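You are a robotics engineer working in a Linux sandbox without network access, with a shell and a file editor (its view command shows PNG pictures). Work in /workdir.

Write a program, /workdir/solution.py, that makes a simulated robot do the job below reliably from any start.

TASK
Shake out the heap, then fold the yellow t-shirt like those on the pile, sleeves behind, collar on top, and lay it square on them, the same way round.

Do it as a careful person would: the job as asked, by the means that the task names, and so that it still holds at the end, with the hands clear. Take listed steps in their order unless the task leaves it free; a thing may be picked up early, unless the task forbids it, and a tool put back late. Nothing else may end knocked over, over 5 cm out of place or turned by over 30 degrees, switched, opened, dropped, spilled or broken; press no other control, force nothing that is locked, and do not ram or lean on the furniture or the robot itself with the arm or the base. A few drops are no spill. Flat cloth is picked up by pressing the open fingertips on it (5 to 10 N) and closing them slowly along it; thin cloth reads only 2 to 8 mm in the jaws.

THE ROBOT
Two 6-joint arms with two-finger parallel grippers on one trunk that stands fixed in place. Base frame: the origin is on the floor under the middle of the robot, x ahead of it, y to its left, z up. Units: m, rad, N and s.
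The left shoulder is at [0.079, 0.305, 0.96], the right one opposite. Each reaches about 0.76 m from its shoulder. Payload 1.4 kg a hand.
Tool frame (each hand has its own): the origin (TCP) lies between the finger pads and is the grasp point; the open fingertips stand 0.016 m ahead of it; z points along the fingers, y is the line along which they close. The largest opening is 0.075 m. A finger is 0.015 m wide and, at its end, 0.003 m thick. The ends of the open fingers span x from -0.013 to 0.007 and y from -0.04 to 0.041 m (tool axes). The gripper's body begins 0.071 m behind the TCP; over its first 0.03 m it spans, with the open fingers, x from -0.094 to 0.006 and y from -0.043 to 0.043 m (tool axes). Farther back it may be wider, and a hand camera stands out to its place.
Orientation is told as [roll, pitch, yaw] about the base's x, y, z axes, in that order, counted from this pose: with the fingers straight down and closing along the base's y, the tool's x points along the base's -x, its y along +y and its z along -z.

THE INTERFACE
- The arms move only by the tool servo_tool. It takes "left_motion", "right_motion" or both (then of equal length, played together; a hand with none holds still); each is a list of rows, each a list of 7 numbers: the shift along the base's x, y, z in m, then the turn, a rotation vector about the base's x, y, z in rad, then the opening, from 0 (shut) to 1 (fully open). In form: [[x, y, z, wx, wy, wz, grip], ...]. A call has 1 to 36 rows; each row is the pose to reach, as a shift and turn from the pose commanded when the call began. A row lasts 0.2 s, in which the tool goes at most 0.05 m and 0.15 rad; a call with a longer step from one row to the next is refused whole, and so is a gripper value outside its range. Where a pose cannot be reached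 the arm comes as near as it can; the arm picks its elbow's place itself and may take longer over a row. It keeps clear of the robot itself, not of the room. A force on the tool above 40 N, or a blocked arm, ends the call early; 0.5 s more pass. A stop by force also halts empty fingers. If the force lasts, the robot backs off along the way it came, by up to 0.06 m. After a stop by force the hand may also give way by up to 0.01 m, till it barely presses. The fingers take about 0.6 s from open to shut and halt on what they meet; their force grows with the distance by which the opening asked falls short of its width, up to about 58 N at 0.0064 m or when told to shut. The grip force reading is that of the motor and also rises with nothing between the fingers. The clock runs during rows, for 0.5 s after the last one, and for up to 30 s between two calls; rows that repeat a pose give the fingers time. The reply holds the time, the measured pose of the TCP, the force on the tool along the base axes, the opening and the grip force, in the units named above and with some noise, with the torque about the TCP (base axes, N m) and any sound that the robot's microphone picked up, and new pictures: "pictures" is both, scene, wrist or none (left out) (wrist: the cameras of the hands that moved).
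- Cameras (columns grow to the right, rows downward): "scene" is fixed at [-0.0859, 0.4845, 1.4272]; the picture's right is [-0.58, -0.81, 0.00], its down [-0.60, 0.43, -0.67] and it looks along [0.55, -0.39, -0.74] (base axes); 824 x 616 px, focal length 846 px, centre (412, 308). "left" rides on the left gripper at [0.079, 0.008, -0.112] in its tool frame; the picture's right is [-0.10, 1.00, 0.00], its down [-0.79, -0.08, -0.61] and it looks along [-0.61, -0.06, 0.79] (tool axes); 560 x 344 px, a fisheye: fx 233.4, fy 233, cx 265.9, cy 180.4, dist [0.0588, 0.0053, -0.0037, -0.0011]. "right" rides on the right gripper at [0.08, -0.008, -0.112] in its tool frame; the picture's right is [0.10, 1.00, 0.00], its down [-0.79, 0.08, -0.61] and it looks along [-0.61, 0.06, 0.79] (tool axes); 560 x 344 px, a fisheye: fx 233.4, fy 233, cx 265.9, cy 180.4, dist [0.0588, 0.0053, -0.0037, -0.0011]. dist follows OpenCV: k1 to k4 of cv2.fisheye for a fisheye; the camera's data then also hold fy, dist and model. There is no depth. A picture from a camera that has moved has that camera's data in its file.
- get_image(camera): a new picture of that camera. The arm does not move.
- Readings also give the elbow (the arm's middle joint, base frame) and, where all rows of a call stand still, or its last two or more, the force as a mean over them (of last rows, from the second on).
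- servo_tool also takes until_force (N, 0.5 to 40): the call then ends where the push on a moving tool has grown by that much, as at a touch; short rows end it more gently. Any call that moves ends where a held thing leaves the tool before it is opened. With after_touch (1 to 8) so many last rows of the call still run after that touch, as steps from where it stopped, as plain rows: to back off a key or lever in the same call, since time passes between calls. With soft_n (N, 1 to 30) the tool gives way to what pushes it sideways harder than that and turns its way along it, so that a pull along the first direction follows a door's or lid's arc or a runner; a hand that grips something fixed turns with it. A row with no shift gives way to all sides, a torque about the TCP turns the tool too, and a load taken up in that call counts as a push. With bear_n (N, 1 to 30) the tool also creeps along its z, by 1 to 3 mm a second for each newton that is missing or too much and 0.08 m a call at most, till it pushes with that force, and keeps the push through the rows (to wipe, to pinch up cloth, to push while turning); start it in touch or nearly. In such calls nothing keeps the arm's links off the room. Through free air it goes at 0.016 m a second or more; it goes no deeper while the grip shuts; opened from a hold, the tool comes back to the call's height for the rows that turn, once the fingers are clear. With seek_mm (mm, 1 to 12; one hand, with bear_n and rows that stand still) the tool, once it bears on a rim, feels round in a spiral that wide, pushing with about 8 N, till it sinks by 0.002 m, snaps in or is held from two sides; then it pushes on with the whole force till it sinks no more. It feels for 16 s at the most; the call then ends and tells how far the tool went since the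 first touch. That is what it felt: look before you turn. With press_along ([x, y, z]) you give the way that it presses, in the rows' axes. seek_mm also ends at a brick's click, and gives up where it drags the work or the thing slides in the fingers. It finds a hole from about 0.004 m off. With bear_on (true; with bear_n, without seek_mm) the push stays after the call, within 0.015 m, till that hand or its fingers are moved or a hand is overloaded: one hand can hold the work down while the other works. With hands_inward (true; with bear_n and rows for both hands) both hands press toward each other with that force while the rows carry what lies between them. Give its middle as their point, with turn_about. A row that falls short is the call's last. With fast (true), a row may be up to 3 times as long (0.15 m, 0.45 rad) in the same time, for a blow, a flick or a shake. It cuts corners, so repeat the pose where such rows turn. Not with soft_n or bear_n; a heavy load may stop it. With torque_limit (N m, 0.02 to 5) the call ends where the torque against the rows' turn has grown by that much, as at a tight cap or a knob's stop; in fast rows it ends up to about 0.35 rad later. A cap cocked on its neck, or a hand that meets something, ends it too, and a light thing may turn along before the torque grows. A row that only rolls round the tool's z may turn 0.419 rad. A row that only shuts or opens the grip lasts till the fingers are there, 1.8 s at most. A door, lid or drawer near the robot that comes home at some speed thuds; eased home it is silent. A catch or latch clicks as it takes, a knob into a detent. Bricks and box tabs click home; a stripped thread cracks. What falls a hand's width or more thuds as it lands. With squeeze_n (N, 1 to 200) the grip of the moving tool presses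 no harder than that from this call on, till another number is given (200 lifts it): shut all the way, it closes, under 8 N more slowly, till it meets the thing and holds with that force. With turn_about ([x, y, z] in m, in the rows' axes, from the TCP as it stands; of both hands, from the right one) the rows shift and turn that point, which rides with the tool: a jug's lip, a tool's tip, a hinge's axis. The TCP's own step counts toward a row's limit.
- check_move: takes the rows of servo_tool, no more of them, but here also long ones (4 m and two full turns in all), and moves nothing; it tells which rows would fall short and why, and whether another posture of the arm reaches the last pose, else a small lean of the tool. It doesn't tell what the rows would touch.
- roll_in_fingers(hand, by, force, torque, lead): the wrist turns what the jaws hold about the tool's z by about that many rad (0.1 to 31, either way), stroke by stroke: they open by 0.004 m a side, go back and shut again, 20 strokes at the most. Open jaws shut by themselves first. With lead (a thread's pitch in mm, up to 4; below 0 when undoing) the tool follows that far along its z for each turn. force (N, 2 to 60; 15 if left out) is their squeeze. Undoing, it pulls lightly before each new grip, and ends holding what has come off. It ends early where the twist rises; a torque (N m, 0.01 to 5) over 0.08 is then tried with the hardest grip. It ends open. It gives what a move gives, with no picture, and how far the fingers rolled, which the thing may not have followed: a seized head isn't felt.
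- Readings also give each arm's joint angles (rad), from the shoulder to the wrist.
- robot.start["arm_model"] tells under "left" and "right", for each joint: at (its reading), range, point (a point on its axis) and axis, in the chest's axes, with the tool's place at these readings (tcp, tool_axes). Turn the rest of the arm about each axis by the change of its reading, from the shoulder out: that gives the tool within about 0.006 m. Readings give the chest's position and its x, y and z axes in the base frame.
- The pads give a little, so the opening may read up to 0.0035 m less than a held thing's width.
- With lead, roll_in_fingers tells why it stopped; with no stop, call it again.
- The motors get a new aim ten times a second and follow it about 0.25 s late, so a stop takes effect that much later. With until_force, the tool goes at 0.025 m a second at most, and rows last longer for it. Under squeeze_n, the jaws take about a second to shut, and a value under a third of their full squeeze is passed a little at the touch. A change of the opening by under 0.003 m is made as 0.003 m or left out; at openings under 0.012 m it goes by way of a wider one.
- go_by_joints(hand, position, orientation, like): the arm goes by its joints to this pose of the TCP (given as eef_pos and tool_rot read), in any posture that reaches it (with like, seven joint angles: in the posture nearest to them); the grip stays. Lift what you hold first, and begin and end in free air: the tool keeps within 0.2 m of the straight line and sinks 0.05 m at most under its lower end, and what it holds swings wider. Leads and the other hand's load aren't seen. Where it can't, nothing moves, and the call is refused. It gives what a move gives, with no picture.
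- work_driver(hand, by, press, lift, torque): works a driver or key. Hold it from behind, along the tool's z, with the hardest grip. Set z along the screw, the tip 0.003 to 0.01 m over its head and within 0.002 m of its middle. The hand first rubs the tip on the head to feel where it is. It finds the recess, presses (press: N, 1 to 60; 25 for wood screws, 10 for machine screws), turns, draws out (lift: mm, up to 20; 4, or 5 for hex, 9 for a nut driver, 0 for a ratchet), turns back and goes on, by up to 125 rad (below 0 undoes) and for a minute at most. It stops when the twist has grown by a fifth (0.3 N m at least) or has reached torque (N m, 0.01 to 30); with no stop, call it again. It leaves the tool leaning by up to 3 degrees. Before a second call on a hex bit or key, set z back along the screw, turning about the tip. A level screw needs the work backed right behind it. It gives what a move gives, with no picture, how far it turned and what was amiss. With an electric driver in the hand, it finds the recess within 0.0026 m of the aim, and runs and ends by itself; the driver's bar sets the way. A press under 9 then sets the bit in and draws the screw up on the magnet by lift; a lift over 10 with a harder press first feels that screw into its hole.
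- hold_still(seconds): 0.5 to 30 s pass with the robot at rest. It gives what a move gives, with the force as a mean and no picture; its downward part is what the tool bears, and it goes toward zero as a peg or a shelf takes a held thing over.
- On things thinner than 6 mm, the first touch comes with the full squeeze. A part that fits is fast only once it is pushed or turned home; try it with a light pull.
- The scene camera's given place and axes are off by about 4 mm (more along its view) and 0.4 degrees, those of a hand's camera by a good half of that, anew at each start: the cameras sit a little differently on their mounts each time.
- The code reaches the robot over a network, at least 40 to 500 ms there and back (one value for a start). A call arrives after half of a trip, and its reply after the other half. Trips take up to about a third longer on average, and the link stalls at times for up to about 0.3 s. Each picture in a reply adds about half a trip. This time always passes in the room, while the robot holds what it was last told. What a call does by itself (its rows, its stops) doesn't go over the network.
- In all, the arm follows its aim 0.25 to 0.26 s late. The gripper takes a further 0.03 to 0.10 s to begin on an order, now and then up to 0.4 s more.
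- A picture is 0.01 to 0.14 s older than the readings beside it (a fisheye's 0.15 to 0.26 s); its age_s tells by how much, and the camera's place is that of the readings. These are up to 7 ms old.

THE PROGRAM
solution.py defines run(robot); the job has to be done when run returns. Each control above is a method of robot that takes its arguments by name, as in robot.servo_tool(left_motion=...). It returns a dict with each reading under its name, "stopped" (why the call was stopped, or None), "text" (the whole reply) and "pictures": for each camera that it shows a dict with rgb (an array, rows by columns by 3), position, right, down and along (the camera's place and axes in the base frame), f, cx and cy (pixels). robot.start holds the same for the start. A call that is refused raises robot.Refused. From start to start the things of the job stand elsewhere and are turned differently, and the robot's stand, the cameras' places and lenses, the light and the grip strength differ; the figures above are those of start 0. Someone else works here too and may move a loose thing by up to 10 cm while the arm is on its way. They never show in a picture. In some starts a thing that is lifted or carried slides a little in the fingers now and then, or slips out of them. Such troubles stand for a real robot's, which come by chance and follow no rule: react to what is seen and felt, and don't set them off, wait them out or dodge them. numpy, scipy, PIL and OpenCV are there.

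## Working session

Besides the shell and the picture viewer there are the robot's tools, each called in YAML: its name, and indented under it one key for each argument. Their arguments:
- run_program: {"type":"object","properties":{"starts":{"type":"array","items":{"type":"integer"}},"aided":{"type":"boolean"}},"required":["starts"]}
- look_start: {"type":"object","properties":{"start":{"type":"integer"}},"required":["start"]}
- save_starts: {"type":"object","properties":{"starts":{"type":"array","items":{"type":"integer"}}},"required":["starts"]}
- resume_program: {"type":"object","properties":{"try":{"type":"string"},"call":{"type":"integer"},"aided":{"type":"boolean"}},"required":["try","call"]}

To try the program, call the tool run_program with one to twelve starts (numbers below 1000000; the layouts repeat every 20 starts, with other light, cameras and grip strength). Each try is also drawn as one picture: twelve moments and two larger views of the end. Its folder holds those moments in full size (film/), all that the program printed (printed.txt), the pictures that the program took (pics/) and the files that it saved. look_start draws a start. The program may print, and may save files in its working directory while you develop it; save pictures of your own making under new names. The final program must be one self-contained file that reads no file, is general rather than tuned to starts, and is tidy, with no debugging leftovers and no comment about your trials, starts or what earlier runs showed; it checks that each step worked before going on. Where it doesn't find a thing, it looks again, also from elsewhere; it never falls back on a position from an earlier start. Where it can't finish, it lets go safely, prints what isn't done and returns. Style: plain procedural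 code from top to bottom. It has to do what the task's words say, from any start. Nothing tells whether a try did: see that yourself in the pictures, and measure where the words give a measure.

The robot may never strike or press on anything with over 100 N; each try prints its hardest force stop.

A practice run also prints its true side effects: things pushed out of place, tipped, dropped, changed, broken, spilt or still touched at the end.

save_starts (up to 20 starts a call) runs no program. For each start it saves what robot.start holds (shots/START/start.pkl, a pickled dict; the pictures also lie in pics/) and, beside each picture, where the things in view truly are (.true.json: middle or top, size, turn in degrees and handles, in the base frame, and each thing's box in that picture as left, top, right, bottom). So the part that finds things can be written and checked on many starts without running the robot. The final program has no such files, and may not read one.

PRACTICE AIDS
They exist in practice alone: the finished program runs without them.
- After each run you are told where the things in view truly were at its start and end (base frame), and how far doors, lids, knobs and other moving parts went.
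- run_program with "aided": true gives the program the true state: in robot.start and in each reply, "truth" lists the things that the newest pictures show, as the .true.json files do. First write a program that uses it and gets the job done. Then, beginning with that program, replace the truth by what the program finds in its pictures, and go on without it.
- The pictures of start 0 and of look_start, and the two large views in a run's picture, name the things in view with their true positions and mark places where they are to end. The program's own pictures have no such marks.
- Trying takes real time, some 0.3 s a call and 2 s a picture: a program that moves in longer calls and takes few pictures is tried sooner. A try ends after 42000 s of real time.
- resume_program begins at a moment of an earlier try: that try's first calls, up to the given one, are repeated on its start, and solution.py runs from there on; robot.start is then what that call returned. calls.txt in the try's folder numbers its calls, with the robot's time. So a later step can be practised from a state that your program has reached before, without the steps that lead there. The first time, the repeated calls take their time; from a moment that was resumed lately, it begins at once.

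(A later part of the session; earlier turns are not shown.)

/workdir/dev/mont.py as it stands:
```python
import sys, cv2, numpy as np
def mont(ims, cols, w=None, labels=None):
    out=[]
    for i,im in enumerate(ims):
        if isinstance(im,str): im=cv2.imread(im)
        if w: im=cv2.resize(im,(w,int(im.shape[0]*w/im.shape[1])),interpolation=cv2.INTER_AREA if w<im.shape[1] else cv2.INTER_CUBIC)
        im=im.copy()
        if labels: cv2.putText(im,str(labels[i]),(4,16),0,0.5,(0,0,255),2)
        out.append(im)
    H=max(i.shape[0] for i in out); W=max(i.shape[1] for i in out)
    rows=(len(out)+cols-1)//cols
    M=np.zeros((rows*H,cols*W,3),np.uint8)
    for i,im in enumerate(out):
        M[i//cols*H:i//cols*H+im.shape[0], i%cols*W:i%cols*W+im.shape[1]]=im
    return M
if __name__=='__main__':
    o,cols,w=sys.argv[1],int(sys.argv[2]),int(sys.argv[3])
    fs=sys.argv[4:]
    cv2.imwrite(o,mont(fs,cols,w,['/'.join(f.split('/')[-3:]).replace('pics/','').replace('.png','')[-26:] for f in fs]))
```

```bash
cd /workdir/dev; cat m2.py; ls ../runs | tail -30; cat ../runs/024_start21/log.txt | cut -c1-260
```

```text
# ---------------------------------------------------------------- seeing

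def cells(xy):
    return (np.asarray(xy) - CORNER) / CELL


def disc(radius):
    size = 2 * round(radius / CELL) + 1
    return cv2.getStructuringElement(cv2.MORPH_ELLIPSE, (size, size))


def grown(mask, radius):
    return cv2.dilate(mask.astype(np.uint8), disc(radius)) > 0


def sample(image, points):
    where = cells(points).astype(np.float32)
    return cv2.remap(image.astype(np.float32), where[..., 0], where[..., 1], cv2.INTER_LINEAR)


def project(cam, points, widest=1.08):
    x, y, z = np.moveaxis((points - cam["position"]) @ cam["axes"], -1, 0)
    r = np.hypot(x, y) + 1e-9
    a = np.arctan2(r, z)
    bent = np.where(a < widest, a * np.polyval([*cam["dist"][::-1], 1], a * a), 50) / r
    return np.stack([cam["cx"] + cam["f"] * bent * x, cam["cy"] + cam["fy"] * bent * y], -1)


def picture(hand, tag=""):
    """A new picture from the hand's camera, with the gripper blacked out."""
    reply = S["robot"].get_image(camera=hand)
    keep(hand, tag, reply)  #DEV
    cam = dict(reply["pictures"][hand])
    p, R = measured(hand)
    cam.update(rgb=np.maximum(cam["rgb"], 1), position=np.array(cam["position"]), tcp=p,
               axes=np.column_stack([cam["right"], cam["down"], cam["along"]]))
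    finger = FINGER + [0, S["reply"][hand + "_opening"] / 2, 0]
    for part in (finger, finger * [1, -1, 1], PALM):
        cv2.fillConvexPoly(cam["rgb"], cv2.convexHull(np.int32(project(cam, p + part @ R.T, 3))), (0, 0, 0))
    return cam


def from_above(cam, z, turn=(0, 0, 0)):
    """The picture as a map, if all lay at the height z and the hand were off by turn (camera axes)."""
    points = (np.dstack([GRID, np.full(GRID.shape[:2], z)]) - cam["tcp"]) @ rot(cam["axes"] @ turn) + cam["tcp"]
    pixels = project(cam, points).astype(np.float32)
    top = cv2.remap(cam["rgb"], pixels[..., 0], pixels[..., 1], cv2.INTER_LINEAR)
    return top * ~grown(top.max(-1) == 0, CELL)[..., None]


def colours(top):
    """Masks of the yellow cloth, the bare wood, the blue print and pale things."""
    rgb = cv2.GaussianBlur(top.astype(np.float32), (0, 0), 0.8) + 4
    red, green = np.log(rgb[..., 0] / rgb[..., 1]), np.log(rgb[..., 1] / rgb[..., 2])
    score = green - 2 * red
    lit = (rgb.max(-1) > 28) & (top.max(-1) > 0)
    warm = lit & (red > 0.14) & (green > 0.18) & (score < 0.15)
    cast, warmth = -0.15, 0.7
    if warm.sum() > 500:
        cast, warmth = np.clip(np.median(score[warm]), -0.35, 0.05), np.median((red + green)[warm])
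    sure = lit & (score > cast + 0.45) & (green > 0.6)
    margin = np.clip(0.36 * (np.median(score[sure]) - cast), 0.22, 0.45) if sure.sum() > 100 else 0.35
    yellow = lit & (score > cast + margin) & (green > 0.42) & (red > -0.1)
    blue = lit & (red < -0.2) & (green < 0.25) & (rgb[..., 1] > 50)
    pale = lit & ~blue & (red + green < warmth - 0.33) & (rgb[..., 1] > 70)
    return dict(yellow=yellow, blue=blue, pale=pale, wood=lit & ~yellow & ~pale & (red > 0.14) & (green > 0.18))


def largest(mask):
    """The outline of the mask's largest patch, and the patch with its holes filled."""
    mask = cv2.morphologyEx(mask.astype(np.uint8), cv2.MORPH_OPEN, disc(0.003))
    found = cv2.findContours(mask, cv2.RETR_EXTERNAL, cv2.CHAIN_APPROX_NONE)[0]
    if not found:
        return np.zeros((0, 2)), mask > 0
    best = max(found, key=cv2.contourArea)
    return best[:, 0] * CELL + CORNER, cv2.drawContours(np.zeros_like(mask), [best], -1, 1, -1) > 0


def read_view(cams, z):
    """A map from pictures of the lookout posture, with the shirt's patch and outline."""
    turn = np.linalg.solve(S["weight"], S["evidence"])
    top = from_above(cams[0], z, turn)
    for cam in cams[1:]:
        top = np.where(top.any(-1, keepdims=True), top, from_above(cam, z, turn))
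    view = dict(colours(top), cam=cams[0], z=z, turn=turn, unseen=~top.any(-1), light=top[..., :2].mean(-1))
    view["top"] = top  #DEV
    patch = largest(view["yellow"])[1]
    view["outline"], view["patch"] = largest(view["yellow"] | (view["blue"] & grown(patch, 0.02)))
    return view


def shift_of(view, cam, xy, reach):
    """How far the cloth round xy lies in a close picture from where the view has it, and how well the two agree."""
    close = colours(from_above(cam, view["z"]))
    steps = np.arange(-0.11, 0.111, CELL)
    wider = np.arange(-0.11 - reach, 0.111 + reach, CELL)
    window, area = (np.stack(np.meshgrid(s, s), -1) for s in (steps, wider))
    votes = sample(close["yellow"] | close["blue"], xy + window) - sample(close["wood"], xy + window)
    votes *= np.exp(-0.5 * (norm(window) / 0.05) ** 2).astype(np.float32)
    fit = cv2.matchTemplate(2 * sample(view["patch"], xy + area) - 1, votes, cv2.TM_CCORR)
    shifts = window[0, 0] - area[:fit.shape[0], :fit.shape[1]]
    best = np.unravel_index(np.argmax(fit - 200 * (norm(shifts) / reach) ** 2), fit.shape)
    return shifts[best], fit[best] / (np.abs(votes).sum() + 1)


def learn(view, xy, shift, doubt):
    """Refines the estimate of how far the hand is really turned in the lookout posture."""
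    cam, point = view["cam"], at(xy, view["z"])
    ray = point - cam["position"]
    moves = np.cross(cam["axes"].T, point - cam["tcp"])
    J = (moves - np.outer(moves[:, 2] / ray[2], ray))[:, :2].T
    S["weight"] = S["weight"] + J.T @ J / doubt ** 2
    S["evidence"] = S["evidence"] + J.T @ (shift + J @ view["turn"]) / doubt ** 2


def share(mask, frame, across, along):
    """The part of a rectangle in the frame that the mask covers."""
    return sample(mask, world(np.stack(np.meshgrid(np.linspace(*across, 40), np.linspace(*along, 40)), -1), frame)).mean()


def find_tips(view):
    """The corners and ends of the cloth, sharpest first: place, the way into the cloth, and bluntness."""
    outline, kernel = view["outline"], disc(0.035).astype(np.float32)
    blunt = sample(cv2.filter2D(view["patch"].astype(np.float32), -1, kernel / kernel.sum()), outline[None])[0]
    cloth = GRID[view["patch"]]
    tips = []
    for i in np.argsort(blunt):
        near = norm(outline - outline[i]) < 0.025
        if (blunt[i] < 0.42 or not tips) and blunt[i] <= blunt[near].min() and all(norm(outline[i] - t[0]) > 0.02 for t in tips):
            tips.append((outline[i], unit(cloth[norm(cloth - outline[i]) < 0.05].mean(0) - outline[i]), blunt[i]))
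    return tips


def stitches(view, frame, across):
    """How plainly a dark line of stitches runs along the edge on which the frame stands."""
    strip = world(np.stack(np.meshgrid(np.linspace(*across, 80), np.arange(-0.03, 0.08, 0.001)), -1), frame)
    edge = gaussian_filter1d((1 - sample(view["patch"], strip)[:59]).sum(0), 3).round().astype(int)
    light = np.log(5 + np.take_along_axis(sample(view["light"], strip), edge + np.arange(8, 29)[:, None], 0))
    dark = maximum_filter1d((light[:-8] + light[8:]) / 2 - light[4:-4], 3, axis=0)[1:-1]
    return np.quantile(dark, 0.2, axis=1).max()


def find_hem(view, tips, least):
    """The frame on the middle of the hem that points into the shirt, and the hem's width; or None."""
    best, patch = (least, None), view["patch"]
    for (right, _, blunt_right), (left, _, blunt_left) in itertools.permutations(tips, 2):
        half = norm(left - right) / 2
        if not 0.115 < half < 0.175:
            continue
        frame = ((left + right) / 2, -left_of(unit(left - right)))
        middle = (0.03 - half, half - 0.03)
        body = share(patch, frame, middle, (0.025, 0.13)) - share(patch, frame, (-half, half), (-0.06, -0.02))
        if body < 0.85:
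            continue
        straight = share(patch, frame, middle, (0.003, 0.015)) - share(patch, frame, middle, (-0.015, -0.003))
        beside = max(share(patch, frame, (s * (half + 0.025), s * (half + 0.06)), (-0.03, 0.12)) for s in (1, -1))
        score = (body + 0.3 * straight - 0.6 * beside - 3 * abs(2 * half - SHIRT_WIDTH) - max(blunt_left, blunt_right)
                 + 8 * min(stitches(view, frame, middle), 0.05))
        log("   hem?", right, left, "score %.2f body %.2f straight %.2f beside %.2f width %.3f seam %.3f" % (score, body, straight, beside, 2 * half, stitches(view, frame, middle)))  #DEV
        if score > best[0]:
            best = (score, (frame, 2 * half))
    return best[1]


def square_up(view, frame, sides):
    """Fits the frame to the hem and to the given sides of the shirt."""
    for window in (0.04, 0.025, 0.015):
        u, w = local(view["outline"], frame).T
        rows, gaps = [[1, 0, 0], [0, 1, 0], [0, 0, 0.5]], [0, 0, 0]
        for i in np.flatnonzero((np.abs(u) < 0.08 + 0.02 * len(sides)) & (np.abs(w) < window)):
            rows.append([0, 1, -u[i]])
            gaps.append(w[i])
        for side in sides:
            for i in np.flatnonzero((np.abs(u - side * SHIRT_WIDTH / 2) < window) & (w > 0.03) & (w < 0.21)):
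                rows.append([1, 0, w[i]])
                gaps.append(u[i] - side * SHIRT_WIDTH / 2)
        across, along, turn = np.linalg.lstsq(np.array(rows), np.array(gaps), rcond=None)[0]
        frame = (world([across, along], frame), heading(bearing(frame[1]) + turn))
    return frame


def follow(before, frame, view, side):
    """Finds a frame of an earlier view again, by the part of the outline that a fold on this side leaves alone."""
    def window(margin):
        return np.stack(np.meshgrid(np.arange(-140 - margin, 141 + margin), np.arange(-135 - margin, 136 + margin)), -1) * CELL

    centre = np.array([0, SHIRT_LENGTH / 2])
    middle = (world(centre, frame), frame[1])
    rim = grown(before["patch"], 0.02) & grown(~before["patch"], 0.02)
    votes = sample((2.0 * before["patch"] - 1) * rim, world(window(0), middle)) * (side * window(0)[..., 0] < 0.06)
    best = (0.6, None)
    for way in heading(bearing(frame[1]) + np.radians(np.arange(-15, 15.1, 1))):
        fit = cv2.matchTemplate(2 * sample(view["patch"], world(window(55), (middle[0], way))) - 1, votes, cv2.TM_CCORR)
        row, column = np.unravel_index(fit.argmax(), fit.shape)
        if fit.max() / np.abs(votes).sum() > best[0]:
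            origin = world((np.array([column, row]) - 55) * CELL - centre, (middle[0], way))
            best = (fit.max() / np.abs(votes).sum(), (origin, way))
    log("FOLLOW", best)  #DEV
    if not best[1]:
        raise Trouble("the shirt has lost its shape")
    return best[1]


def outermost(view, frame, side, along):
    """The point of the outline that lies farthest out on one side, within a stretch of the frame."""
    u, w = local(view["outline"], frame).T
    inside = (w > along[0]) & (w < along[1])
    if not inside.any():
        raise Trouble("the shirt is not where it lay")
    far = np.max(side * u[inside])
    return np.array([side * far, np.median(w[inside & (side * u > far - 0.005)])])


def ends_at(view, frame, across):
    """Where the cloth begins and ends along the frame, on a line parallel to it."""
    u, w = local(view["outline"], frame).T
    w = w[np.abs(u - across) < 0.008]
    if not len(w):
        raise Trouble("the shirt is not where it lay")
    return w.min(), w.max()


def print_of(view, cloth):
    """The middle and the area of the blue print that lies on the given cloth."""
    count, labels, stats, middles = cv2.connectedComponentsWithStats(view["blue"].astype(np.uint8))
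    for i in 1 + np.argsort(-stats[1:, cv2.CC_STAT_AREA])[:6]:
        blob = labels == i
        if cloth[grown(blob, 0.016) & ~grown(blob, 0.008)].mean() > 0.6:
            return middles[i] * CELL + CORNER, stats[i, cv2.CC_STAT_AREA] * CELL ** 2
    return None, 0.0


def fit_folded(votes, guesses, reach):
    """The frame, near one of the guesses, of the folded shirt's rectangle that takes in the most votes."""
    steps = np.arange(-0.13 - reach, 0.13 + reach, CELL)
    window = np.stack(np.meshgrid(steps, steps), -1)
    size = tuple(2 * round(s / 2 / CELL) + 1 for s in (FOLDED_WIDTH, FOLDED_LENGTH))
    best = None
    for guess in guesses:
        score = cv2.GaussianBlur(cv2.blur(sample(votes, world(window, guess)), size), (0, 0), 3)
        score -= 0.01 * (norm(window) / reach) ** 2 + (norm(window) > reach)
        i = np.unravel_index(score.argmax(), score.shape)
        if best is None or score[i] > best[0]:
            best = (score[i], (world(window[i], guess), guess[1]))
    return best


def find_folded(view, colour, collars=np.arange(0, 6.28, 0.1)):
    """The frame on the middle of a folded shirt of that colour that points to its collar; or None."""
    spot, area = print_of(view, view[colour])
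    if area < 0.001:
        return None
    votes = (view[colour] | view["blue"]) * 1.0 - view["wood"]
    _, frame = fit_folded(votes, [(spot + PRINT_OFFSET * way, way) for way in heading(collars)], 0.02)
    ways = heading(bearing(frame[1]) + np.radians(np.arange(-6, 6.1, 0.5)))
    score, frame = fit_folded(votes, [(frame[0], way) for way in ways], 0.03)
    log("FOLDED", colour, frame, "score %.2f print" % score, local(spot, frame), area)  #DEV
    return frame if score > 0.55 else None


019_start1
019_start10
019_start11
019_start2
019_start3
019_start4
019_start5
019_start6
019_start7
019_start8
019_start9
020_start1
020_start10
020_start5
020_start9
021_start12
021_start13
021_start14
021_start15
021_start16
021_start17
021_start18
021_start19
021_start20
021_start21
021_start22
021_start23
022_start21
023_start21
024_start21
SNAP 1 side left [[0.31, 0.254, 0.762], [0.276, 0.328, 0.765], [0.57, 0.193, 0.748], [0.553, 0.161, 0.751]] [0.639, 0.172, 0.743] 0.49 0.776
MOVE half
PINCH left (array([0.29 , 0.375]), array([ 0.951, -0.311])) (1.2422388076135729, array([-0.004, -0.294])) r 0.241 opening 0.044
PINCH right (array([0.256, 0.243]), array([ 0.951, -0.311])) (1.27744646596466, array([0.231, 0.441])) r 0.574 opening 0.044
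  t=321.3 (5s) left to [0.291 0.37  0.819] y1.2 [-0.  -0.3] err [-0.002  0.002 -0.002] [0.014 0.009 0.001] F [-0.3, 0.4, 1.9] open 0.044   
  t=321.3 (5s) right to [0.257 0.239 0.817] y1.3 [0.2 0.4] err [-0.    -0.001  0.003] [ 0.004  0.002 -0.004] F [-0.5, 1.7, 2.5] open 0.0436   
shift left [-0.002  0.008] agree 0.99
shift right [-0.012  0.018] agree 0.98
eps [-0.015  0.044  0.031]
  t=323.3 (15s) left to [0.289 0.378 0.755] y1.2 [-0.  -0.3] err [ 0.001 -0.003  0.004] [-0.017 -0.006  0.008] F [-2.0, -0.4, 7.5] open 0.0438   
  t=323.3 (15s) right to [0.245 0.257 0.755] y1.3 [0.3 0.5] err [-0.001 -0.001  0.012] [-0.01  -0.001 -0.001] F [-4.5, -12.1, 23.5] open 0.0433   
  t=324.1 (12s) right to [0.245 0.257 0.763] y1.3 [0.3 0.5] err [-0.    -0.001  0.006] [-0.007 -0.002 -0.   ] F [0.3, -1.4, 15.3] open 0.0433   
  t=325.1 (14s) right to [0.245 0.257 0.769] y1.3 [0.3 0.5] err [-0.    -0.001  0.001] [-0.007 -0.002 -0.   ] F [-4.6, -12.3, 7.7] open 0.0436   
  t=327.4 (45s) left to [0.309 0.371 0.755] y1.2 [-0.  -0.3] err [-0.003 -0.006  0.005] [-0.043  0.011  0.002] F [2.0, 2.0, 4.2] open 0.0042   
  t=327.4 (45s) right to [0.266 0.25  0.769] y1.3 [0.3 0.5] err [0.002 0.006 0.003] [ 0.024 -0.01  -0.006] F [-1.7, -2.7, 4.8] open 0.0029   
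  t=330.6 (58s) left to [0.563 0.279 0.783] y1.2 [ 0.  -0.2] err [-0.005  0.     0.005] [-0.013 -0.009 -0.001] F [-13.0, -0.1, 2.2] open 0.0042   
  t=330.6 (58s) right to [0.525 0.166 0.79 ] y1.3 [0.2 1. ] err [ 0.002  0.    -0.001] [-0.005 -0.005 -0.009] F [-8.3, -6.5, 2.6] open 0.0029   
  t=332.8 (31s) left to [0.567 0.284 0.901] y1.2 [ 0.2 -0.2] err [ 0.005  0.002 -0.005] [ 0.012  0.003 -0.003] F [-3.9, -0.5, -1.8] open 0.0352   
  t=332.8 (31s) right to [0.525 0.116 0.9  ] y1.3 [0.2 1. ] err [-0.002 -0.001 -0.005] [-0.     0.008 -0.001] F [-0.4, -0.3, -2.6] open 0.0348   
  t=335.8 (8s) left to [0.407 0.204 1.251] y1.7 [ 0.8 -0.2] err [-0.001 -0.001  0.001] [-0.004 -0.005 -0.005] F [-3.4, 0.5, -6.3] open 0.0081   
  t=335.8 (8s) right to [ 0.38 -0.23  0.98] y0.3 [0. 0.] err [0.003 0.009 0.001] [0.011 0.001 0.013] F [4.0, 1.4, 1.2] open 0.0077   
SNAP 4 half left [[0.532, 0.158, 0.749], [0.6, 0.229, 0.751], [0.527, 0.207, 0.747], [0.508, 0.168, 0.749]] [0.596, 0.185, 0.742] 0.29 0.791
HALF [0.204 0.23 ] [-0.104  0.136] [0.1   0.366]
MOVE flip
PINCH left (array([0.441, 0.342]), array([ 0.951, -0.311])) (1.2422388076135729, array([-0.004, -0.294])) r 0.386 opening 0.048
PINCH right (array([0.383, 0.199]), array([ 0.951, -0.311])) (1.2808261009132886, array([0.251, 0.508])) r 0.592 opening 0.048
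  t=339.1 (5s) left to [0.444 0.336 0.819] y1.2 [-0.  -0.3] err [ 0.002 -0.001  0.001] [ 0.009 -0.001  0.011] F [0.5, -0.5, 2.1] open 0.0482   
  t=339.1 (5s) right to [0.386 0.194 0.817] y1.3 [0.3 0.5] err [-0.003 -0.007  0.004] [ 0.004 -0.002 -0.017] F [0.1, -0.4, 2.1] open 0.0475   
shift left [-0.002  0.004] agree 0.99
shift right [-0.01   0.006] agree 0.98
eps [-0.015  0.044  0.032]
  t=341.1 (21s) left to [0.442 0.34  0.755] y1.2 [-0.  -0.3] err [-0.001 -0.002  0.004] [-0.026  0.002  0.   ] F [-4.6, -1.4, 7.7] open 0.0482   
  t=341.1 (21s) right to [0.376 0.2   0.755] y1.3 [0.3 0.5] err [0.002 0.001 0.011] [ 0.006 -0.007  0.004] F [-1.6, -3.3, 17.6] open 0.0475   
  t=341.8 (15s) right to [0.376 0.2   0.763] y1.3 [0.3 0.5] err [0.002 0.001 0.005] [ 0.009 -0.009  0.003] F [-2.6, -3.7, 9.7] open 0.0475   
  t=348.0 (125s) left to [0.465 0.333 0.755] y1.2 [-0.  -0.3] err [-0.005 -0.005  0.005] [-0.038  0.016 -0.007] F [-1.4, 1.7, 6.0] open 0.0068   
  t=348.0 (125s) right to [0.399 0.192 0.763] y1.3 [0.3 0.5] err [0.003 0.007 0.008] [ 0.029 -0.019  0.01 ] F [-5.2, -6.0, 8.3] open 0.0066   
  t=351.2 (51s) left to [0.25  0.313 0.985] y1.7 [ 0.  -0.3] err [ 0.001 -0.003 -0.   ] [-0.007 -0.004 -0.003] F [3.7, 0.3, 0.5] open 0.0066   
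  t=351.2 (51s) right to [0.25  0.167 0.985] y1.7 [0.  0.5] err [-0.002 -0.002 -0.003] [-0.005  0.001  0.01 ] F [3.1, 5.3, 1.0] open 0.0064   
  t=354.2 (39s) left to [0.51  0.313 0.772] y1.7 [-0.2 -0.3] err [-0.004  0.002 -0.   ] [-0.007  0.004 -0.002] F [-9.8, -1.9, 3.1] open 0.0066   
  t=354.2 (39s) right to [0.51  0.167 0.772] y1.7 [0.1 0.9] err [-0.001  0.008  0.007] [ 0.024 -0.001  0.   ] F [-11.3, -8.3, 5.1] open 0.0064   
  t=356.8 (30s) left to [0.554 0.326 0.893] y1.7 [ 0.1 -0.3] err [ 0.004 -0.    -0.005] [ 0.009  0.006 -0.001] F [-0.2, -0.8, -2.4] open 0.0297   
  t=356.8 (30s) right to [0.542 0.128 0.897] y1.7 [0.2 1. ] err [ 0.002 -0.007 -0.011] [-0.021  0.004 -0.01 ] F [-2.1, -1.1, -3.1] open 0.0304   
  t=361.0 (6s) left to [0.11  0.656 1.251] y-2.9 [0.1 0.8] err [-0.     0.003  0.003] [ 0.014  0.    -0.005] F [1.0, 0.5, -3.0] open 0.007   
  t=361.0 (6s) right to [ 0.38 -0.23  0.98] y0.3 [0. 0.] err [0.    0.001 0.004] [ 0.003 -0.001  0.012] F [-2.9, -0.5, -2.6] open 0.0066   
SNAP 7 pile left [[0.439, 0.162, 0.751], [0.414, 0.307, 0.742], [0.406, 0.22, 0.747], [0.434, 0.159, 0.754]] [0.345, 0.215, 0.742] 0.29 0.797
FOLDED pale (array([0.02 , 0.643]), array([0.869, 0.495])) score 0.82 print [ 0.001 -0.037] 0.003172
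  t=364.7 (5s) left to [-0.015  0.623  0.862] y2.1 [0. 0.] err [-0.002 -0.004  0.004] [0.002 0.001 0.015] F [0.4, 0.2, 1.9] open 0.007   
    folded white t-shirt [0.046, 0.622, 0.771] -60.0 0
    folded blue t-shirt [0.053, 0.629, 0.75] -62.0 0
SNAP 8 pileclose left [[0.439, 0.162, 0.751], [0.414, 0.307, 0.742], [0.406, 0.22, 0.747], [0.434, 0.159, 0.754]] [0.345, 0.215, 0.742] 0.29 0.797
PILE (array([0.02 , 0.643]), array([0.869, 0.495])) close (array([0.018, 0.651]), array([0.869, 0.495])) 0.65775794 true {'name': 'folded white t-shirt', 'centre': [0.046, 0.622, 0.771], 'size': [0.189, 0.229, 0.021], 'yaw': -60.0, 'tilt': 0, 'foot_top_z': [0.
  t=369.7 (7s) left to [0.407 0.204 1.251] y1.7 [ 0.8 -0.2] err [-0.002  0.006 -0.002] [ 0.011  0.001 -0.006] F [0.9, 0.1, -0.3] open 0.007   
  t=369.7 (7s) right to [ 0.38 -0.23  0.98] y0.3 [0. 0.] err [-0.001 -0.002  0.   ] [ 0.002  0.003 -0.   ] F [4.4, 1.3, 2.0] open 0.0066   
SNAP 9 flipped left [[0.439, 0.162, 0.751], [0.414, 0.307, 0.742], [0.406, 0.22, 0.747], [0.434, 0.159, 0.754]] [0.345, 0.215, 0.742] 0.29 0.797
FOLDED yellow (array([0.454, 0.242]), array([-0.995, -0.1  ])) score 0.85 print [-0.004 -0.023] 0.002656
FOLDED pale (array([0.02 , 0.643]), array([0.869, 0.495])) score 0.82 print [ 0.001 -0.037] 0.003172
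FINAL [-0.563  0.179] 2.7241393610698488 {'name': 'yellow t-shirt', 'centre': [0.467, 0.239, 0.758], 'corners': [[0.362, 0.139, 0.755], [0.562, 0.17, 0.762], [0.531, 0.337, 0.753], [0.344, 0.333, 0.741]], 'top_z': 0.797, 'own_corners': [[0.439, 0.162, 0.751], 
MOVE tow
PINCH left (array([0.571, 0.254]), array([-0.995, -0.1  ])) (-1.3516011373026426, array([ 0.001, -0.429])) r 0.505 opening 0.053
  t=375.9 (9s) left to [0.563 0.258 0.817] y-1.4 [ 0.  -0.4] err [ 0.002 -0.003 -0.001] [ 0.005 -0.004  0.008] F [-1.4, 0.5, 0.0] open 0.0528   
shift left [-0.01  -0.004] agree 0.97
eps [-0.014  0.044  0.032]
  t=377.7 (16s) left to [0.554 0.251 0.754] y-1.5 [-0.1 -0.4] err [-0.003 -0.003  0.007] [-0.005  0.016  0.004] F [9.5, 0.3, 9.5] open 0.0528   
  t=383.9 (70s) left to [0.527 0.249 0.754] y-1.5 [-0.1 -0.4] err [ 0.001 -0.002  0.008] [-0.009 -0.001  0.003] F [4.1, 0.9, 11.5] open 0.0055   
  t=391.7 (102s) left to [0.132 0.732 0.873] y1.9 [0. 0.] err [-0.002  0.002 -0.002] [ 0.001 -0.002 -0.017] F [0.5, 10.6, 0.2] open 0.0033   
  t=393.1 (19s) left to [0.07  0.684 0.901] y2.1 [0. 0.] err [-0.    -0.001  0.   ] [-0.    -0.003 -0.015] F [0.7, 1.6, -0.6] open 0.0033   
    folded white t-shirt [0.046, 0.622, 0.771] -60.0 0
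    folded blue t-shirt [0.053, 0.629, 0.75] -62.0 0
SNAP 11 towing left [[0.134, 0.77, 0.754], [0.187, 0.659, 0.744], [0.177, 0.718, 0.754], [0.136, 0.776, 0.754]] [0.241, 0.713, 0.742] 0.22 0.899
EDGES 0.09199999999999997 0.08099999999999996 [0.002 0.061]
  t=395.3 (34s) left to [-0.061  0.591  0.828] y2.1 [0. 0.] err [-0.003  0.     0.   ] [ 0.009 -0.003  0.009] F [1.2, -0.4, 2.4] open 0.0033   
    folded white t-shirt [0.001, 0.585, 0.771] -53.0 0
    folded blue t-shirt [0.053, 0.629, 0.75] -63.0 0
SNAP 12 laid left [[0.045, 0.717, 0.795], [0.118, 0.625, 0.792], [0.094, 0.666, 0.785], [0.046, 0.722, 0.798]] [0.148, 0.665, 0.791] 0.26 0.828
  t=397.8 (32s) left to [-0.086  0.579  0.94 ] y2.1 [0. 0.] err [ 0.003 -0.001 -0.001] [-0.005 -0.001  0.01 ] F [1.0, 0.3, -2.9] open 0.0253   
    folded white t-shirt [0.001, 0.585, 0.771] -53.0 0
    folded blue t-shirt [0.053, 0.629, 0.75] -63.0 0
SNAP 13 released left [[0.045, 0.718, 0.794], [0.118, 0.625, 0.79], [0.094, 0.666, 0.784], [0.046, 0.723, 0.796]] [0.148, 0.667, 0.787] 0.27 0.829
    folded white t-shirt [0.001, 0.585, 0.771] -53.0 0
    folded blue t-shirt [0.053, 0.629, 0.75] -63.0 0
SNAP 14 released scene [[0.045, 0.718, 0.794], [0.118, 0.625, 0.79], [0.094, 0.666, 0.784], [0.046, 0.723, 0.796]] [0.148, 0.667, 0.787] 0.27 0.829
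  t=401.6 (4s) left to [0.025 0.658 1.251] y-2.6 [-0.1  0.8] err [-0.004  0.001  0.001] [-0.002  0.012 -0.01 ] F [0.3, -1.2, -3.3] open 0.0084   
  t=401.6 (4s) right to [ 0.38 -0.23  0.98] y0.3 [0. 0.] err [0.001 0.001 0.   ] [ 0.003 -0.002 -0.003] F [1.5, -0.5, 1.0] open 0.0066   
SNAP 15 flipped left [[0.045, 0.718, 0.794], [0.118, 0.625, 0.79], [0.094, 0.666, 0.784], [0.046, 0.723, 0.796]] [0.148, 0.667, 0.787] 0.27 0.829
FOLDED yellow (array([0.016, 0.638]), array([0.922, 0.387])) score 0.82 print [-0.006 -0.015] 0.002832
FOLDED pale (array([0.02 , 0.643]), array([0.869, 0.495])) score 0.82 print [ 0.001 -0.037] 0.003168
FINAL [-0.002 -0.006] -0.11998126558689526 {'name': 'yellow t-shirt', 'centre': [0.037, 0.628, 0.797], 'corners': [[-0.008, 0.519, 0.803], [0.17, 0.576, 0.764], [0.105, 0.742, 0.783], [-0.083, 0.652, 0.806]], 'top_z': 0.829, 'own_corners': [[0.045, 0.718, 0.79
GAPS [[0.011 0.01 ]
 [0.008 0.007]]
```

```bash
cd /workdir; cat runs/023_start21/log.txt | cut -c1-260; ls runs/023_start21 runs/024_start21; tail -45 runs/024_start21/calls.txt | cut -c1-150
```

```text
SNAP 1 side left [[0.31, 0.254, 0.762], [0.276, 0.328, 0.765], [0.57, 0.193, 0.748], [0.553, 0.161, 0.751]] [0.639, 0.172, 0.743] 0.49 0.776
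MOVE half
PINCH left (array([0.29 , 0.375]), array([ 0.951, -0.311])) (1.2422388076135729, array([-0.004, -0.294])) r 0.241 opening 0.044
PINCH right (array([0.256, 0.243]), array([ 0.951, -0.311])) (1.27744646596466, array([0.231, 0.441])) r 0.574 opening 0.044
  t=321.3 (5s) left to [0.291 0.37  0.819] y1.2 [-0.  -0.3] err [-0.002  0.002 -0.002] [0.014 0.003 0.008] F [-0.3, 0.7, 1.8] open 0.044   
  t=321.3 (5s) right to [0.257 0.239 0.817] y1.3 [0.2 0.4] err [ 0.    -0.001  0.003] [ 0.004  0.002 -0.004] F [-0.6, 1.6, 2.5] open 0.0436   
shift left [-0.002  0.008] agree 0.99
shift right [-0.01   0.018] agree 0.98
eps [-0.015  0.044  0.031]
  t=323.3 (15s) left to [0.289 0.378 0.755] y1.2 [-0.  -0.3] err [ 0.001 -0.003  0.004] [-0.02   0.003 -0.005] F [-0.7, 0.6, 7.3] open 0.044   
  t=323.3 (15s) right to [0.247 0.257 0.755] y1.3 [0.3 0.5] err [-0.001 -0.002  0.012] [-0.008 -0.003  0.003] F [-3.2, -7.9, 23.4] open 0.0433   
  t=324.1 (12s) right to [0.247 0.257 0.763] y1.3 [0.3 0.5] err [-0.    -0.001  0.006] [-0.006 -0.004  0.004] F [1.1, 1.2, 15.2] open 0.0433   
  t=325.1 (15s) right to [0.247 0.257 0.769] y1.3 [0.3 0.5] err [-0.    -0.001  0.001] [-0.008 -0.003  0.004] F [-4.0, -13.3, 7.5] open 0.0436   
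  t=327.4 (48s) left to [0.309 0.371 0.755] y1.2 [-0.  -0.3] err [-0.003 -0.006  0.005] [-0.039  0.015 -0.007] F [-3.8, -1.7, 6.4] open 0.0042   
  t=327.4 (48s) right to [0.268 0.25  0.769] y1.3 [0.3 0.5] err [0.001 0.007 0.005] [ 0.026 -0.009 -0.003] F [-1.5, -2.9, 3.7] open 0.004   
  t=330.6 (62s) left to [0.576 0.275 0.783] y1.2 [ 0.1 -0.2] err [-0.004  0.     0.006] [-0.011  0.004 -0.006] F [-8.8, -0.8, 1.1] open 0.0042   
  t=330.6 (62s) right to [0.541 0.163 0.79 ] y1.3 [0.2 1. ] err [ 0.     0.001 -0.001] [-0.001  0.001 -0.003] F [-7.1, -4.6, 2.6] open 0.004   
  t=332.8 (33s) left to [0.579 0.28  0.902] y1.2 [ 0.2 -0.2] err [ 0.004  0.001 -0.006] [ 0.009 -0.    -0.001] F [1.2, -0.3, -1.4] open 0.0352   
  t=332.8 (33s) right to [0.54  0.112 0.901] y1.3 [0.2 1. ] err [-0.    -0.002 -0.006] [-0.002  0.004 -0.008] F [3.1, 1.4, -3.5] open 0.035   
  t=335.8 (4s) left to [0.407 0.204 1.251] y1.7 [ 0.8 -0.2] err [ 0.    -0.001  0.003] [-0.004 -0.009 -0.009] F [1.7, 0.2, 3.9] open 0.0084   
  t=335.8 (4s) right to [ 0.38 -0.23  0.98] y0.3 [0. 0.] err [0.003 0.008 0.002] [0.01  0.003 0.018] F [5.0, 1.1, 1.1] open 0.0077   
SNAP 4 half left [[0.579, 0.181, 0.744], [0.616, 0.231, 0.748], [0.522, 0.207, 0.747], [0.505, 0.175, 0.749]] [0.59, 0.186, 0.742] 0.26 0.786
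HALF [0.198 0.214] [-0.098  0.147] [0.1   0.361]
MOVE flip
PINCH left (array([0.444, 0.341]), array([ 0.951, -0.311])) (1.242238807613573, array([-0.004, -0.294])) r 0.389 opening 0.048
PINCH right (array([0.396, 0.193]), array([ 0.951, -0.311])) (1.280826100913289, array([0.251, 0.508])) r 0.594 opening 0.048
  t=339.2 (6s) left to [0.447 0.335 0.819] y1.2 [-0.  -0.3] err [ 0.001 -0.002  0.001] [0.016 0.003 0.006] F [0.3, 0.2, 1.9] open 0.0484   
  t=339.2 (6s) right to [0.399 0.188 0.817] y1.3 [0.3 0.5] err [-0.003 -0.006  0.003] [-0.002  0.001 -0.018] F [0.8, 0.8, 2.7] open 0.0477   
shift left [-0.     0.004] agree 0.98
shift right [-0.006  0.006] agree 0.96
eps [-0.015  0.044  0.031]
  t=341.4 (25s) left to [0.447 0.339 0.755] y1.2 [-0.  -0.3] err [-0.    -0.003  0.004] [-0.026 -0.005  0.006] F [-3.9, -0.1, 7.7] open 0.0482   
  t=341.4 (25s) right to [0.393 0.194 0.755] y1.3 [0.3 0.5] err [0.003 0.001 0.012] [ 0.015 -0.015  0.001] F [-3.4, -5.8, 16.7] open 0.0477   
  t=342.2 (18s) right to [0.393 0.194 0.762] y1.3 [0.3 0.5] err [0.002 0.002 0.006] [ 0.015 -0.017  0.002] F [1.2, 1.4, 9.7] open 0.0477   
  t=348.3 (123s) left to [0.47  0.332 0.755] y1.2 [-0.  -0.3] err [-0.006 -0.006  0.006] [-0.045  0.01  -0.003] F [2.3, 3.4, 7.5] open 0.0081   
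  t=348.3 (123s) right to [0.416 0.186 0.762] y1.3 [0.3 0.5] err [0.002 0.008 0.008] [ 0.042 -0.014  0.012] F [1.2, 3.4, 7.6] open 0.007   
  t=351.6 (53s) left to [0.25  0.312 0.985] y1.6 [ 0.  -0.3] err [-0.    -0.003 -0.001] [-0.004 -0.007  0.002] F [4.2, 0.9, 1.4] open 0.0073   
  t=351.6 (53s) right to [0.25  0.168 0.985] y1.6 [0.  0.5] err [-0.002 -0.003 -0.002] [0.005 0.004 0.007] F [5.7, 10.5, 3.0] open 0.0068   
  t=354.6 (48s) left to [0.52  0.312 0.772] y1.6 [-0.2 -0.3] err [-0.003  0.001  0.   ] [-0.011  0.    -0.009] F [-9.6, -1.5, 2.6] open 0.0075   
  t=354.6 (48s) right to [0.52  0.168 0.772] y1.6 [0.2 0.9] err [-0.001  0.008  0.006] [ 0.015 -0.002  0.001] F [-11.2, -8.1, 4.3] open 0.0068   
  t=357.1 (20s) left to [0.543 0.325 0.889] y1.6 [-0.  -0.1] err [0.015 0.003 0.001] [ 0.013 -0.042  0.01 ] F [10.0, 2.5, -0.5] open 0.0403   
  t=357.1 (20s) right to [0.531 0.133 0.893] y1.6 [0.2 0.9] err [ 0.003 -0.006 -0.006] [-0.018 -0.005 -0.007] F [-8.3, -5.0, -1.3] open 0.0398   
  t=361.2 (4s) left to [0.11  0.656 1.251] y-2.9 [0.1 0.8] err [-0.012 -0.    -0.002] [-0.032 -0.008 -0.013] F [0.5, -2.9, -5.1] open 0.0066   
  t=361.2 (4s) right to [ 0.38 -0.23  0.98] y0.3 [0. 0.] err [0.    0.002 0.   ] [0.01  0.    0.007] F [3.7, 1.1, 1.2] open 0.0077   
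SNAP 7 pile left [[0.372, 0.169, 0.747], [0.382, 0.312, 0.741], [0.407, 0.218, 0.772], [0.426, 0.174, 0.759]] [0.35, 0.219, 0.742] 0.26 0.789
FOLDED pale (array([0.019, 0.644]), array([0.87 , 0.492])) score 0.82 print [-0.    -0.037] 0.0031839999999999998
  t=365.0 (4s) left to [-0.016  0.624  0.862] y2.1 [0. 0.] err [ 0.001 -0.003  0.003] [-0.006  0.     0.013] F [-0.5, 0.7, 1.3] open 0.0066   
    folded white t-shirt [0.046, 0.622, 0.771] -60.0 0
    folded blue t-shirt [0.053, 0.629, 0.75] -62.0 0
SNAP 8 pileclose left [[0.372, 0.169, 0.747], [0.382, 0.312, 0.741], [0.407, 0.218, 0.772], [0.426, 0.174, 0.759]] [0.35, 0.219, 0.742] 0.26 0.789
PILE (array([0.019, 0.644]), array([0.87 , 0.492])) close (array([0.019, 0.651]), array([0.87 , 0.492])) 0.65177435 true {'name': 'folded white t-shirt', 'centre': [0.046, 0.622, 0.771], 'size': [0.189, 0.229, 0.021], 'yaw': -60.0, 'tilt': 0, 'foot_top_z': [0.
  t=370.1 (6s) left to [0.407 0.204 1.251] y1.7 [ 0.8 -0.2] err [-0.002  0.006 -0.002] [ 0.01   0.003 -0.006] F [0.7, -1.0, -0.8] open 0.0066   
  t=370.1 (6s) right to [ 0.38 -0.23  0.98] y0.3 [0. 0.] err [-0.001 -0.002 -0.   ] [-0.001  0.002  0.   ] F [2.8, 0.9, 1.0] open 0.0077   
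SNAP 9 flipped left [[0.372, 0.169, 0.747], [0.382, 0.312, 0.741], [0.407, 0.218, 0.772], [0.426, 0.174, 0.759]] [0.35, 0.219, 0.742] 0.26 0.789
FOLDED yellow (array([0.449, 0.248]), array([-0.999, -0.052])) score 0.70 print [ 0.014 -0.03 ] 0.00212
MOVE tow
PINCH left (array([0.56 , 0.254]), array([-0.999, -0.052])) (-1.4992412597428126, array([-0.063, -0.424])) r 0.495 opening 0.053
  t=376.2 (7s) left to [0.553 0.256 0.817] y-1.5 [-0.1 -0.4] err [ 0.003 -0.005  0.001] [ 0.004 -0.004  0.01 ] F [-11.5, -0.5, -0.7] open 0.0532   
shift left [-0.01  -0.004] agree 0.95
eps [-0.014  0.044  0.032]
  t=378.5 (17s) left to [0.543 0.252 0.751] y-1.5 [-0.1 -0.1] err [-0.003  0.     0.007] [-0.004  0.009 -0.005] F [-6.1, -0.3, 10.4] open 0.053   
  t=384.7 (97s) left to [0.517 0.25  0.751] y-1.5 [-0.1 -0.1] err [0.007 0.002 0.007] [ 0.005 -0.027 -0.008] F [6.4, -1.3, 10.4] open 0.0073   
TOW poses 90 [np.float64(0.1), np.float64(0.1), np.float64(0.2), np.float64(0.3), np.float64(0.4), np.float64(0.5), np.float64(0.6), np.float64(0.6), np.float64(0.6), np.float64(0.6), np.float64(0.6), np.float64(0.7), np.float64(0.6), np.float64(0.6), np.float
       [-0.869, -0.495,  0.   ],
       [-0.   , -0.   , -1.   ]]))
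  t=392.1 (111s) left to [0.185 0.801 0.771] y1.5 [0.  0.2] err [0.003 0.006 0.001] [ 0.019 -0.022 -0.023] F [-2.2, -10.0, 2.6] open 0.0037   
    folded blue t-shirt [0.053, 0.629, 0.75] -62.0 0
    folded white t-shirt [0.046, 0.622, 0.771] -60.0 0
SNAP 11 foot left [[0.368, 0.866, 0.753], [0.353, 0.727, 0.742], [0.325, 0.82, 0.772], [0.314, 0.869, 0.759]] [0.377, 0.81, 0.742] 0.25 0.78
  t=394.1 (26s) left to [0.112 0.725 0.898] y1.9 [0. 0.] err [-0.004 -0.003 -0.002] [-0.021  0.013 -0.002] F [1.7, 9.4, -0.2] open 0.0037   
    folded white t-shirt [0.046, 0.622, 0.771] -60.0 0
    folded blue t-shirt [0.053, 0.629, 0.75] -62.0 0
SNAP 12 towing left [[0.172, 0.818, 0.742], [0.227, 0.692, 0.741], [0.172, 0.768, 0.774], [0.124, 0.787, 0.764]] [0.22, 0.781, 0.742] 0.19 0.897
    folded white t-shirt [0.046, 0.622, 0.771] -60.0 0
    folded blue t-shirt [0.053, 0.629, 0.75] -62.0 0
SNAP 13 towing scene [[0.172, 0.818, 0.742], [0.227, 0.692, 0.741], [0.172, 0.768, 0.774], [0.124, 0.787, 0.764]] [0.22, 0.781, 0.742] 0.19 0.897
  t=395.5 (19s) left to [0.065 0.682 0.901] y2.1 [0. 0.] err [ 0.002 -0.002  0.001] [ 0.001 -0.003  0.002] F [0.0, 8.8, -0.7] open 0.0037   
    folded white t-shirt [0.046, 0.622, 0.771] -60.0 0
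    folded blue t-shirt [0.053, 0.629, 0.75] -62.0 0
SNAP 14 towing left [[0.138, 0.792, 0.743], [0.198, 0.686, 0.743], [0.141, 0.743, 0.79], [0.095, 0.761, 0.773]] [0.186, 0.749, 0.746] 0.2 0.902
    folded white t-shirt [0.046, 0.622, 0.771] -60.0 0
    folded blue t-shirt [0.053, 0.629, 0.75] -62.0 0
SNAP 15 towing scene [[0.138, 0.792, 0.743], [0.198, 0.686, 0.743], [0.141, 0.743, 0.79], [0.095, 0.761, 0.774]] [0.185, 0.749, 0.746] 0.19 0.902
  t=396.9 (17s) left to [0.014 0.648 0.901] y2.1 [0. 0.] err [-0.001  0.001 -0.   ] [-0.003 -0.004  0.012] F [-1.1, 8.2, -0.2] open 0.0037   
    folded white t-shirt [0.046, 0.622, 0.771] -60.0 0
    folded blue t-shirt [0.053, 0.629, 0.75] -62.0 0
SNAP 16 towing left [[0.108, 0.783, 0.782], [0.177, 0.673, 0.786], [0.103, 0.722, 0.814], [0.059, 0.744, 0.792]] [0.146, 0.733, 0.773] 0.22 0.901
    folded white t-shirt [0.046, 0.622, 0.771] -60.0 0
    folded blue t-shirt [0.053, 0.629, 0.75] -62.0 0
SNAP 17 towing scene [[0.108, 0.783, 0.782], [0.177, 0.673, 0.786], [0.103, 0.722, 0.814], [0.059, 0.745, 0.792]] [0.146, 0.733, 0.773] 0.22 0.9
  t=398.3 (13s) left to [-0.039  0.618  0.896] y2.1 [0. 0.] err [-0.    -0.002  0.   ] [-0.     0.    -0.003] F [-1.6, 5.7, -0.1] open 0.0037   
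    folded white t-shirt [0.046, 0.622, 0.771] -60.0 0
    folded blue t-shirt [0.053, 0.629, 0.75] -62.0 0
SNAP 18 towing left [[0.062, 0.75, 0.791], [0.126, 0.639, 0.787], [0.053, 0.688, 0.813], [0.01, 0.711, 0.79]] [0.102, 0.707, 0.785] 0.23 0.896
    folded white t-shirt [0.046, 0.622, 0.771] -60.0 0
    folded blue t-shirt [0.053, 0.629, 0.75] -62.0 0
SNAP 19 towing scene [[0.062, 0.75, 0.791], [0.126, 0.639, 0.787], [0.053, 0.688, 0.813], [0.01, 0.711, 0.79]] [0.102, 0.707, 0.785] 0.23 0.896
  t=399.8 (15s) left to [-0.07   0.601  0.834] y2.1 [0. 0.] err [0.    0.001 0.001] [ 0.002 -0.001  0.   ] F [0.6, 0.4, 1.7] open 0.0037   
    folded white t-shirt [0.046, 0.622, 0.771] -60.0 0
    folded blue t-shirt [0.053, 0.629, 0.75] -62.0 0
SNAP 20 towing left [[0.063, 0.744, 0.798], [0.12, 0.636, 0.791], [0.043, 0.68, 0.809], [0.007, 0.713, 0.789]] [0.098, 0.696, 0.788] 0.25 0.835
    folded white t-shirt [0.046, 0.622, 0.771] -60.0 0
    folded blue t-shirt [0.053, 0.629, 0.75] -62.0 0
SNAP 21 towing scene [[0.063, 0.744, 0.798], [0.12, 0.636, 0.791], [0.043, 0.68, 0.809], [0.007, 0.713, 0.789]] [0.098, 0.696, 0.788] 0.25 0.835
  t=402.0 (21s) left to [-0.074  0.599  0.94 ] y2.1 [0. 0.] err [-0.002  0.002 -0.005] [-0.003 -0.002  0.014] F [0.9, -1.0, -2.6] open 0.0396   
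    folded white t-shirt [0.046, 0.622, 0.771] -60.0 0
    folded blue t-shirt [0.053, 0.629, 0.75] -62.0 0
SNAP 22 released left [[0.063, 0.744, 0.795], [0.12, 0.636, 0.79], [0.044, 0.681, 0.808], [0.007, 0.713, 0.789]] [0.098, 0.697, 0.787] 0.26 0.833
FOLDED pale (array([0.018, 0.644]), array([0.875, 0.485])) score 0.82 print [-0.001 -0.037] 0.003204
  t=405.9 (5s) left to [0.024 0.658 1.251] y-2.6 [-0.1  0.8] err [-0.002 -0.001  0.005] [-0.007  0.01  -0.004] F [-1.0, -1.9, -5.2] open 0.0075   
  t=405.9 (5s) right to [ 0.38 -0.23  0.98] y0.3 [0. 0.] err [0.001 0.001 0.001] [-0.001 -0.004 -0.   ] F [-0.3, -1.6, -0.9] open 0.0077   
SNAP 23 final left [[0.063, 0.744, 0.795], [0.12, 0.636, 0.79], [0.044, 0.681, 0.808], [0.007, 0.713, 0.789]] [0.098, 0.697, 0.787] 0.26 0.833
FOLDED yellow (array([0.003, 0.654]), array([0.839, 0.545])) score 0.78 print [ 0.008 -0.039] 0.003096
FINAL (array([ 0.016, -0.009]), 0.06981317007977328) {'name': 'yellow t-shirt', 'centre': [0.016, 0.634, 0.799], 'corners': [[-0.004, 0.516, 0.789], [0.148, 0.602, 0.784], [0.056, 0.762, 0.797], [-0.102, 0.649, 0.798]], 'top_z': 0.833, 'own_corners': [[0.063, 
SNAP 24 final scene [[0.063, 0.744, 0.795], [0.12, 0.636, 0.79], [0.044, 0.681, 0.808], [0.007, 0.713, 0.789]] [0.098, 0.697, 0.787] 0.26 0.833
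runs/023_start21:
calls.txt
film
film.png
log.txt
pics
printed.txt
shot_001_317_left_side.pkl
shot_002_321_left_hover.pkl
shot_003_321_right_hover.pkl
shot_004_335_left_half.pkl
shot_005_339_left_hover.pkl
shot_006_339_right_hover.pkl
shot_007_361_left_pile.pkl
shot_008_365_left_pileclose.pkl
shot_009_370_left_flipped.pkl
shot_010_376_left_hover.pkl
shot_011_392_left_foot.pkl
shot_012_394_left_towing.pkl
shot_013_394_scene_towing.pkl
shot_014_395_left_towing.pkl
shot_015_395_scene_towing.pkl
shot_016_396_left_towing.pkl
shot_017_396_scene_towing.pkl
shot_018_398_left_towing.pkl
shot_019_398_scene_towing.pkl
shot_020_399_left_towing.pkl
shot_021_399_scene_towing.pkl
shot_022_402_left_released.pkl
shot_023_405_left_final.pkl
shot_024_405_scene_final.pkl
solution.py

runs/024_start21:
calls.txt
film
film.png
log.txt
pics
printed.txt
shot_001_317_left_side.pkl
shot_002_321_left_hover.pkl
shot_003_321_right_hover.pkl
shot_004_335_left_half.pkl
shot_005_339_left_hover.pkl
shot_006_339_right_hover.pkl
shot_007_361_left_pile.pkl
shot_008_364_left_pileclose.pkl
shot_009_369_left_flipped.pkl
shot_010_375_left_hover.pkl
shot_011_393_left_towing.pkl
shot_012_395_left_laid.pkl
shot_013_397_left_released.pkl
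shot_014_397_scene_released.pkl
shot_015_401_left_flipped.pkl
solution.py
142 308.9 s servo_tool
143 311.3 s servo_tool
144 313.5 s servo_tool
145 317.4 s servo_tool
146 317.5 s get_image
147 321.3 s servo_tool
148 321.4 s get_image
149 321.6 s get_image
150 323.3 s servo_tool
151 324.1 s servo_tool
152 325.1 s servo_tool
153 327.4 s servo_tool
154 330.6 s servo_tool
155 332.8 s servo_tool
156 335.8 s servo_tool
157 335.8 s get_image
158 339.1 s servo_tool
159 339.2 s get_image
160 339.4 s get_image
161 341.1 s servo_tool
162 341.8 s servo_tool
163 348.0 s servo_tool
164 351.2 s servo_tool
165 354.2 s servo_tool
166 356.8 s servo_tool
167 361.0 s servo_tool
168 361.1 s get_image
169 364.7 s servo_tool
170 364.8 s get_image
171 369.7 s servo_tool
172 369.8 s get_image
173 375.9 s servo_tool
174 375.9 s get_image
175 377.7 s servo_tool
176 383.9 s servo_tool
177 391.7 s servo_tool
178 393.1 s servo_tool
179 393.2 s get_image
180 395.3 s servo_tool
181 395.4 s get_image
182 397.8 s servo_tool
183 397.9 s get_image
184 398.0 s get_image
185 401.6 s servo_tool
186 401.7 s get_image
```

```bash
cd /workdir; cat dev/raw.py | head -30; python3 dev/raw.py 3 620 runs/023_start21/shot_004* runs/023_start21/shot_009* runs/023_start21/shot_011* runs/023_start21/shot_01[3579]* runs/023_start21/shot_021* runs/023_start21/shot_024*; cp view/a.png view/b.png
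```

```text
import sys,pickle,cv2
sys.path.insert(0,'/workdir/dev')
from mont import mont
cols,w=int(sys.argv[1]),int(sys.argv[2]); fs=sys.argv[3:]; ims=[]
for f in fs:
    d=pickle.load(open(f,'rb')); im=d['cam']['rgb'][...,::-1]
    ims.append(im if d['hand']=='scene' else im[::-1,::-1])
cv2.imwrite('/workdir/view/a.png',mont(ims,cols,w,[f.split('/')[-2][4:]+' '+f.split('/')[-1][5:-4] for f in fs]))
```

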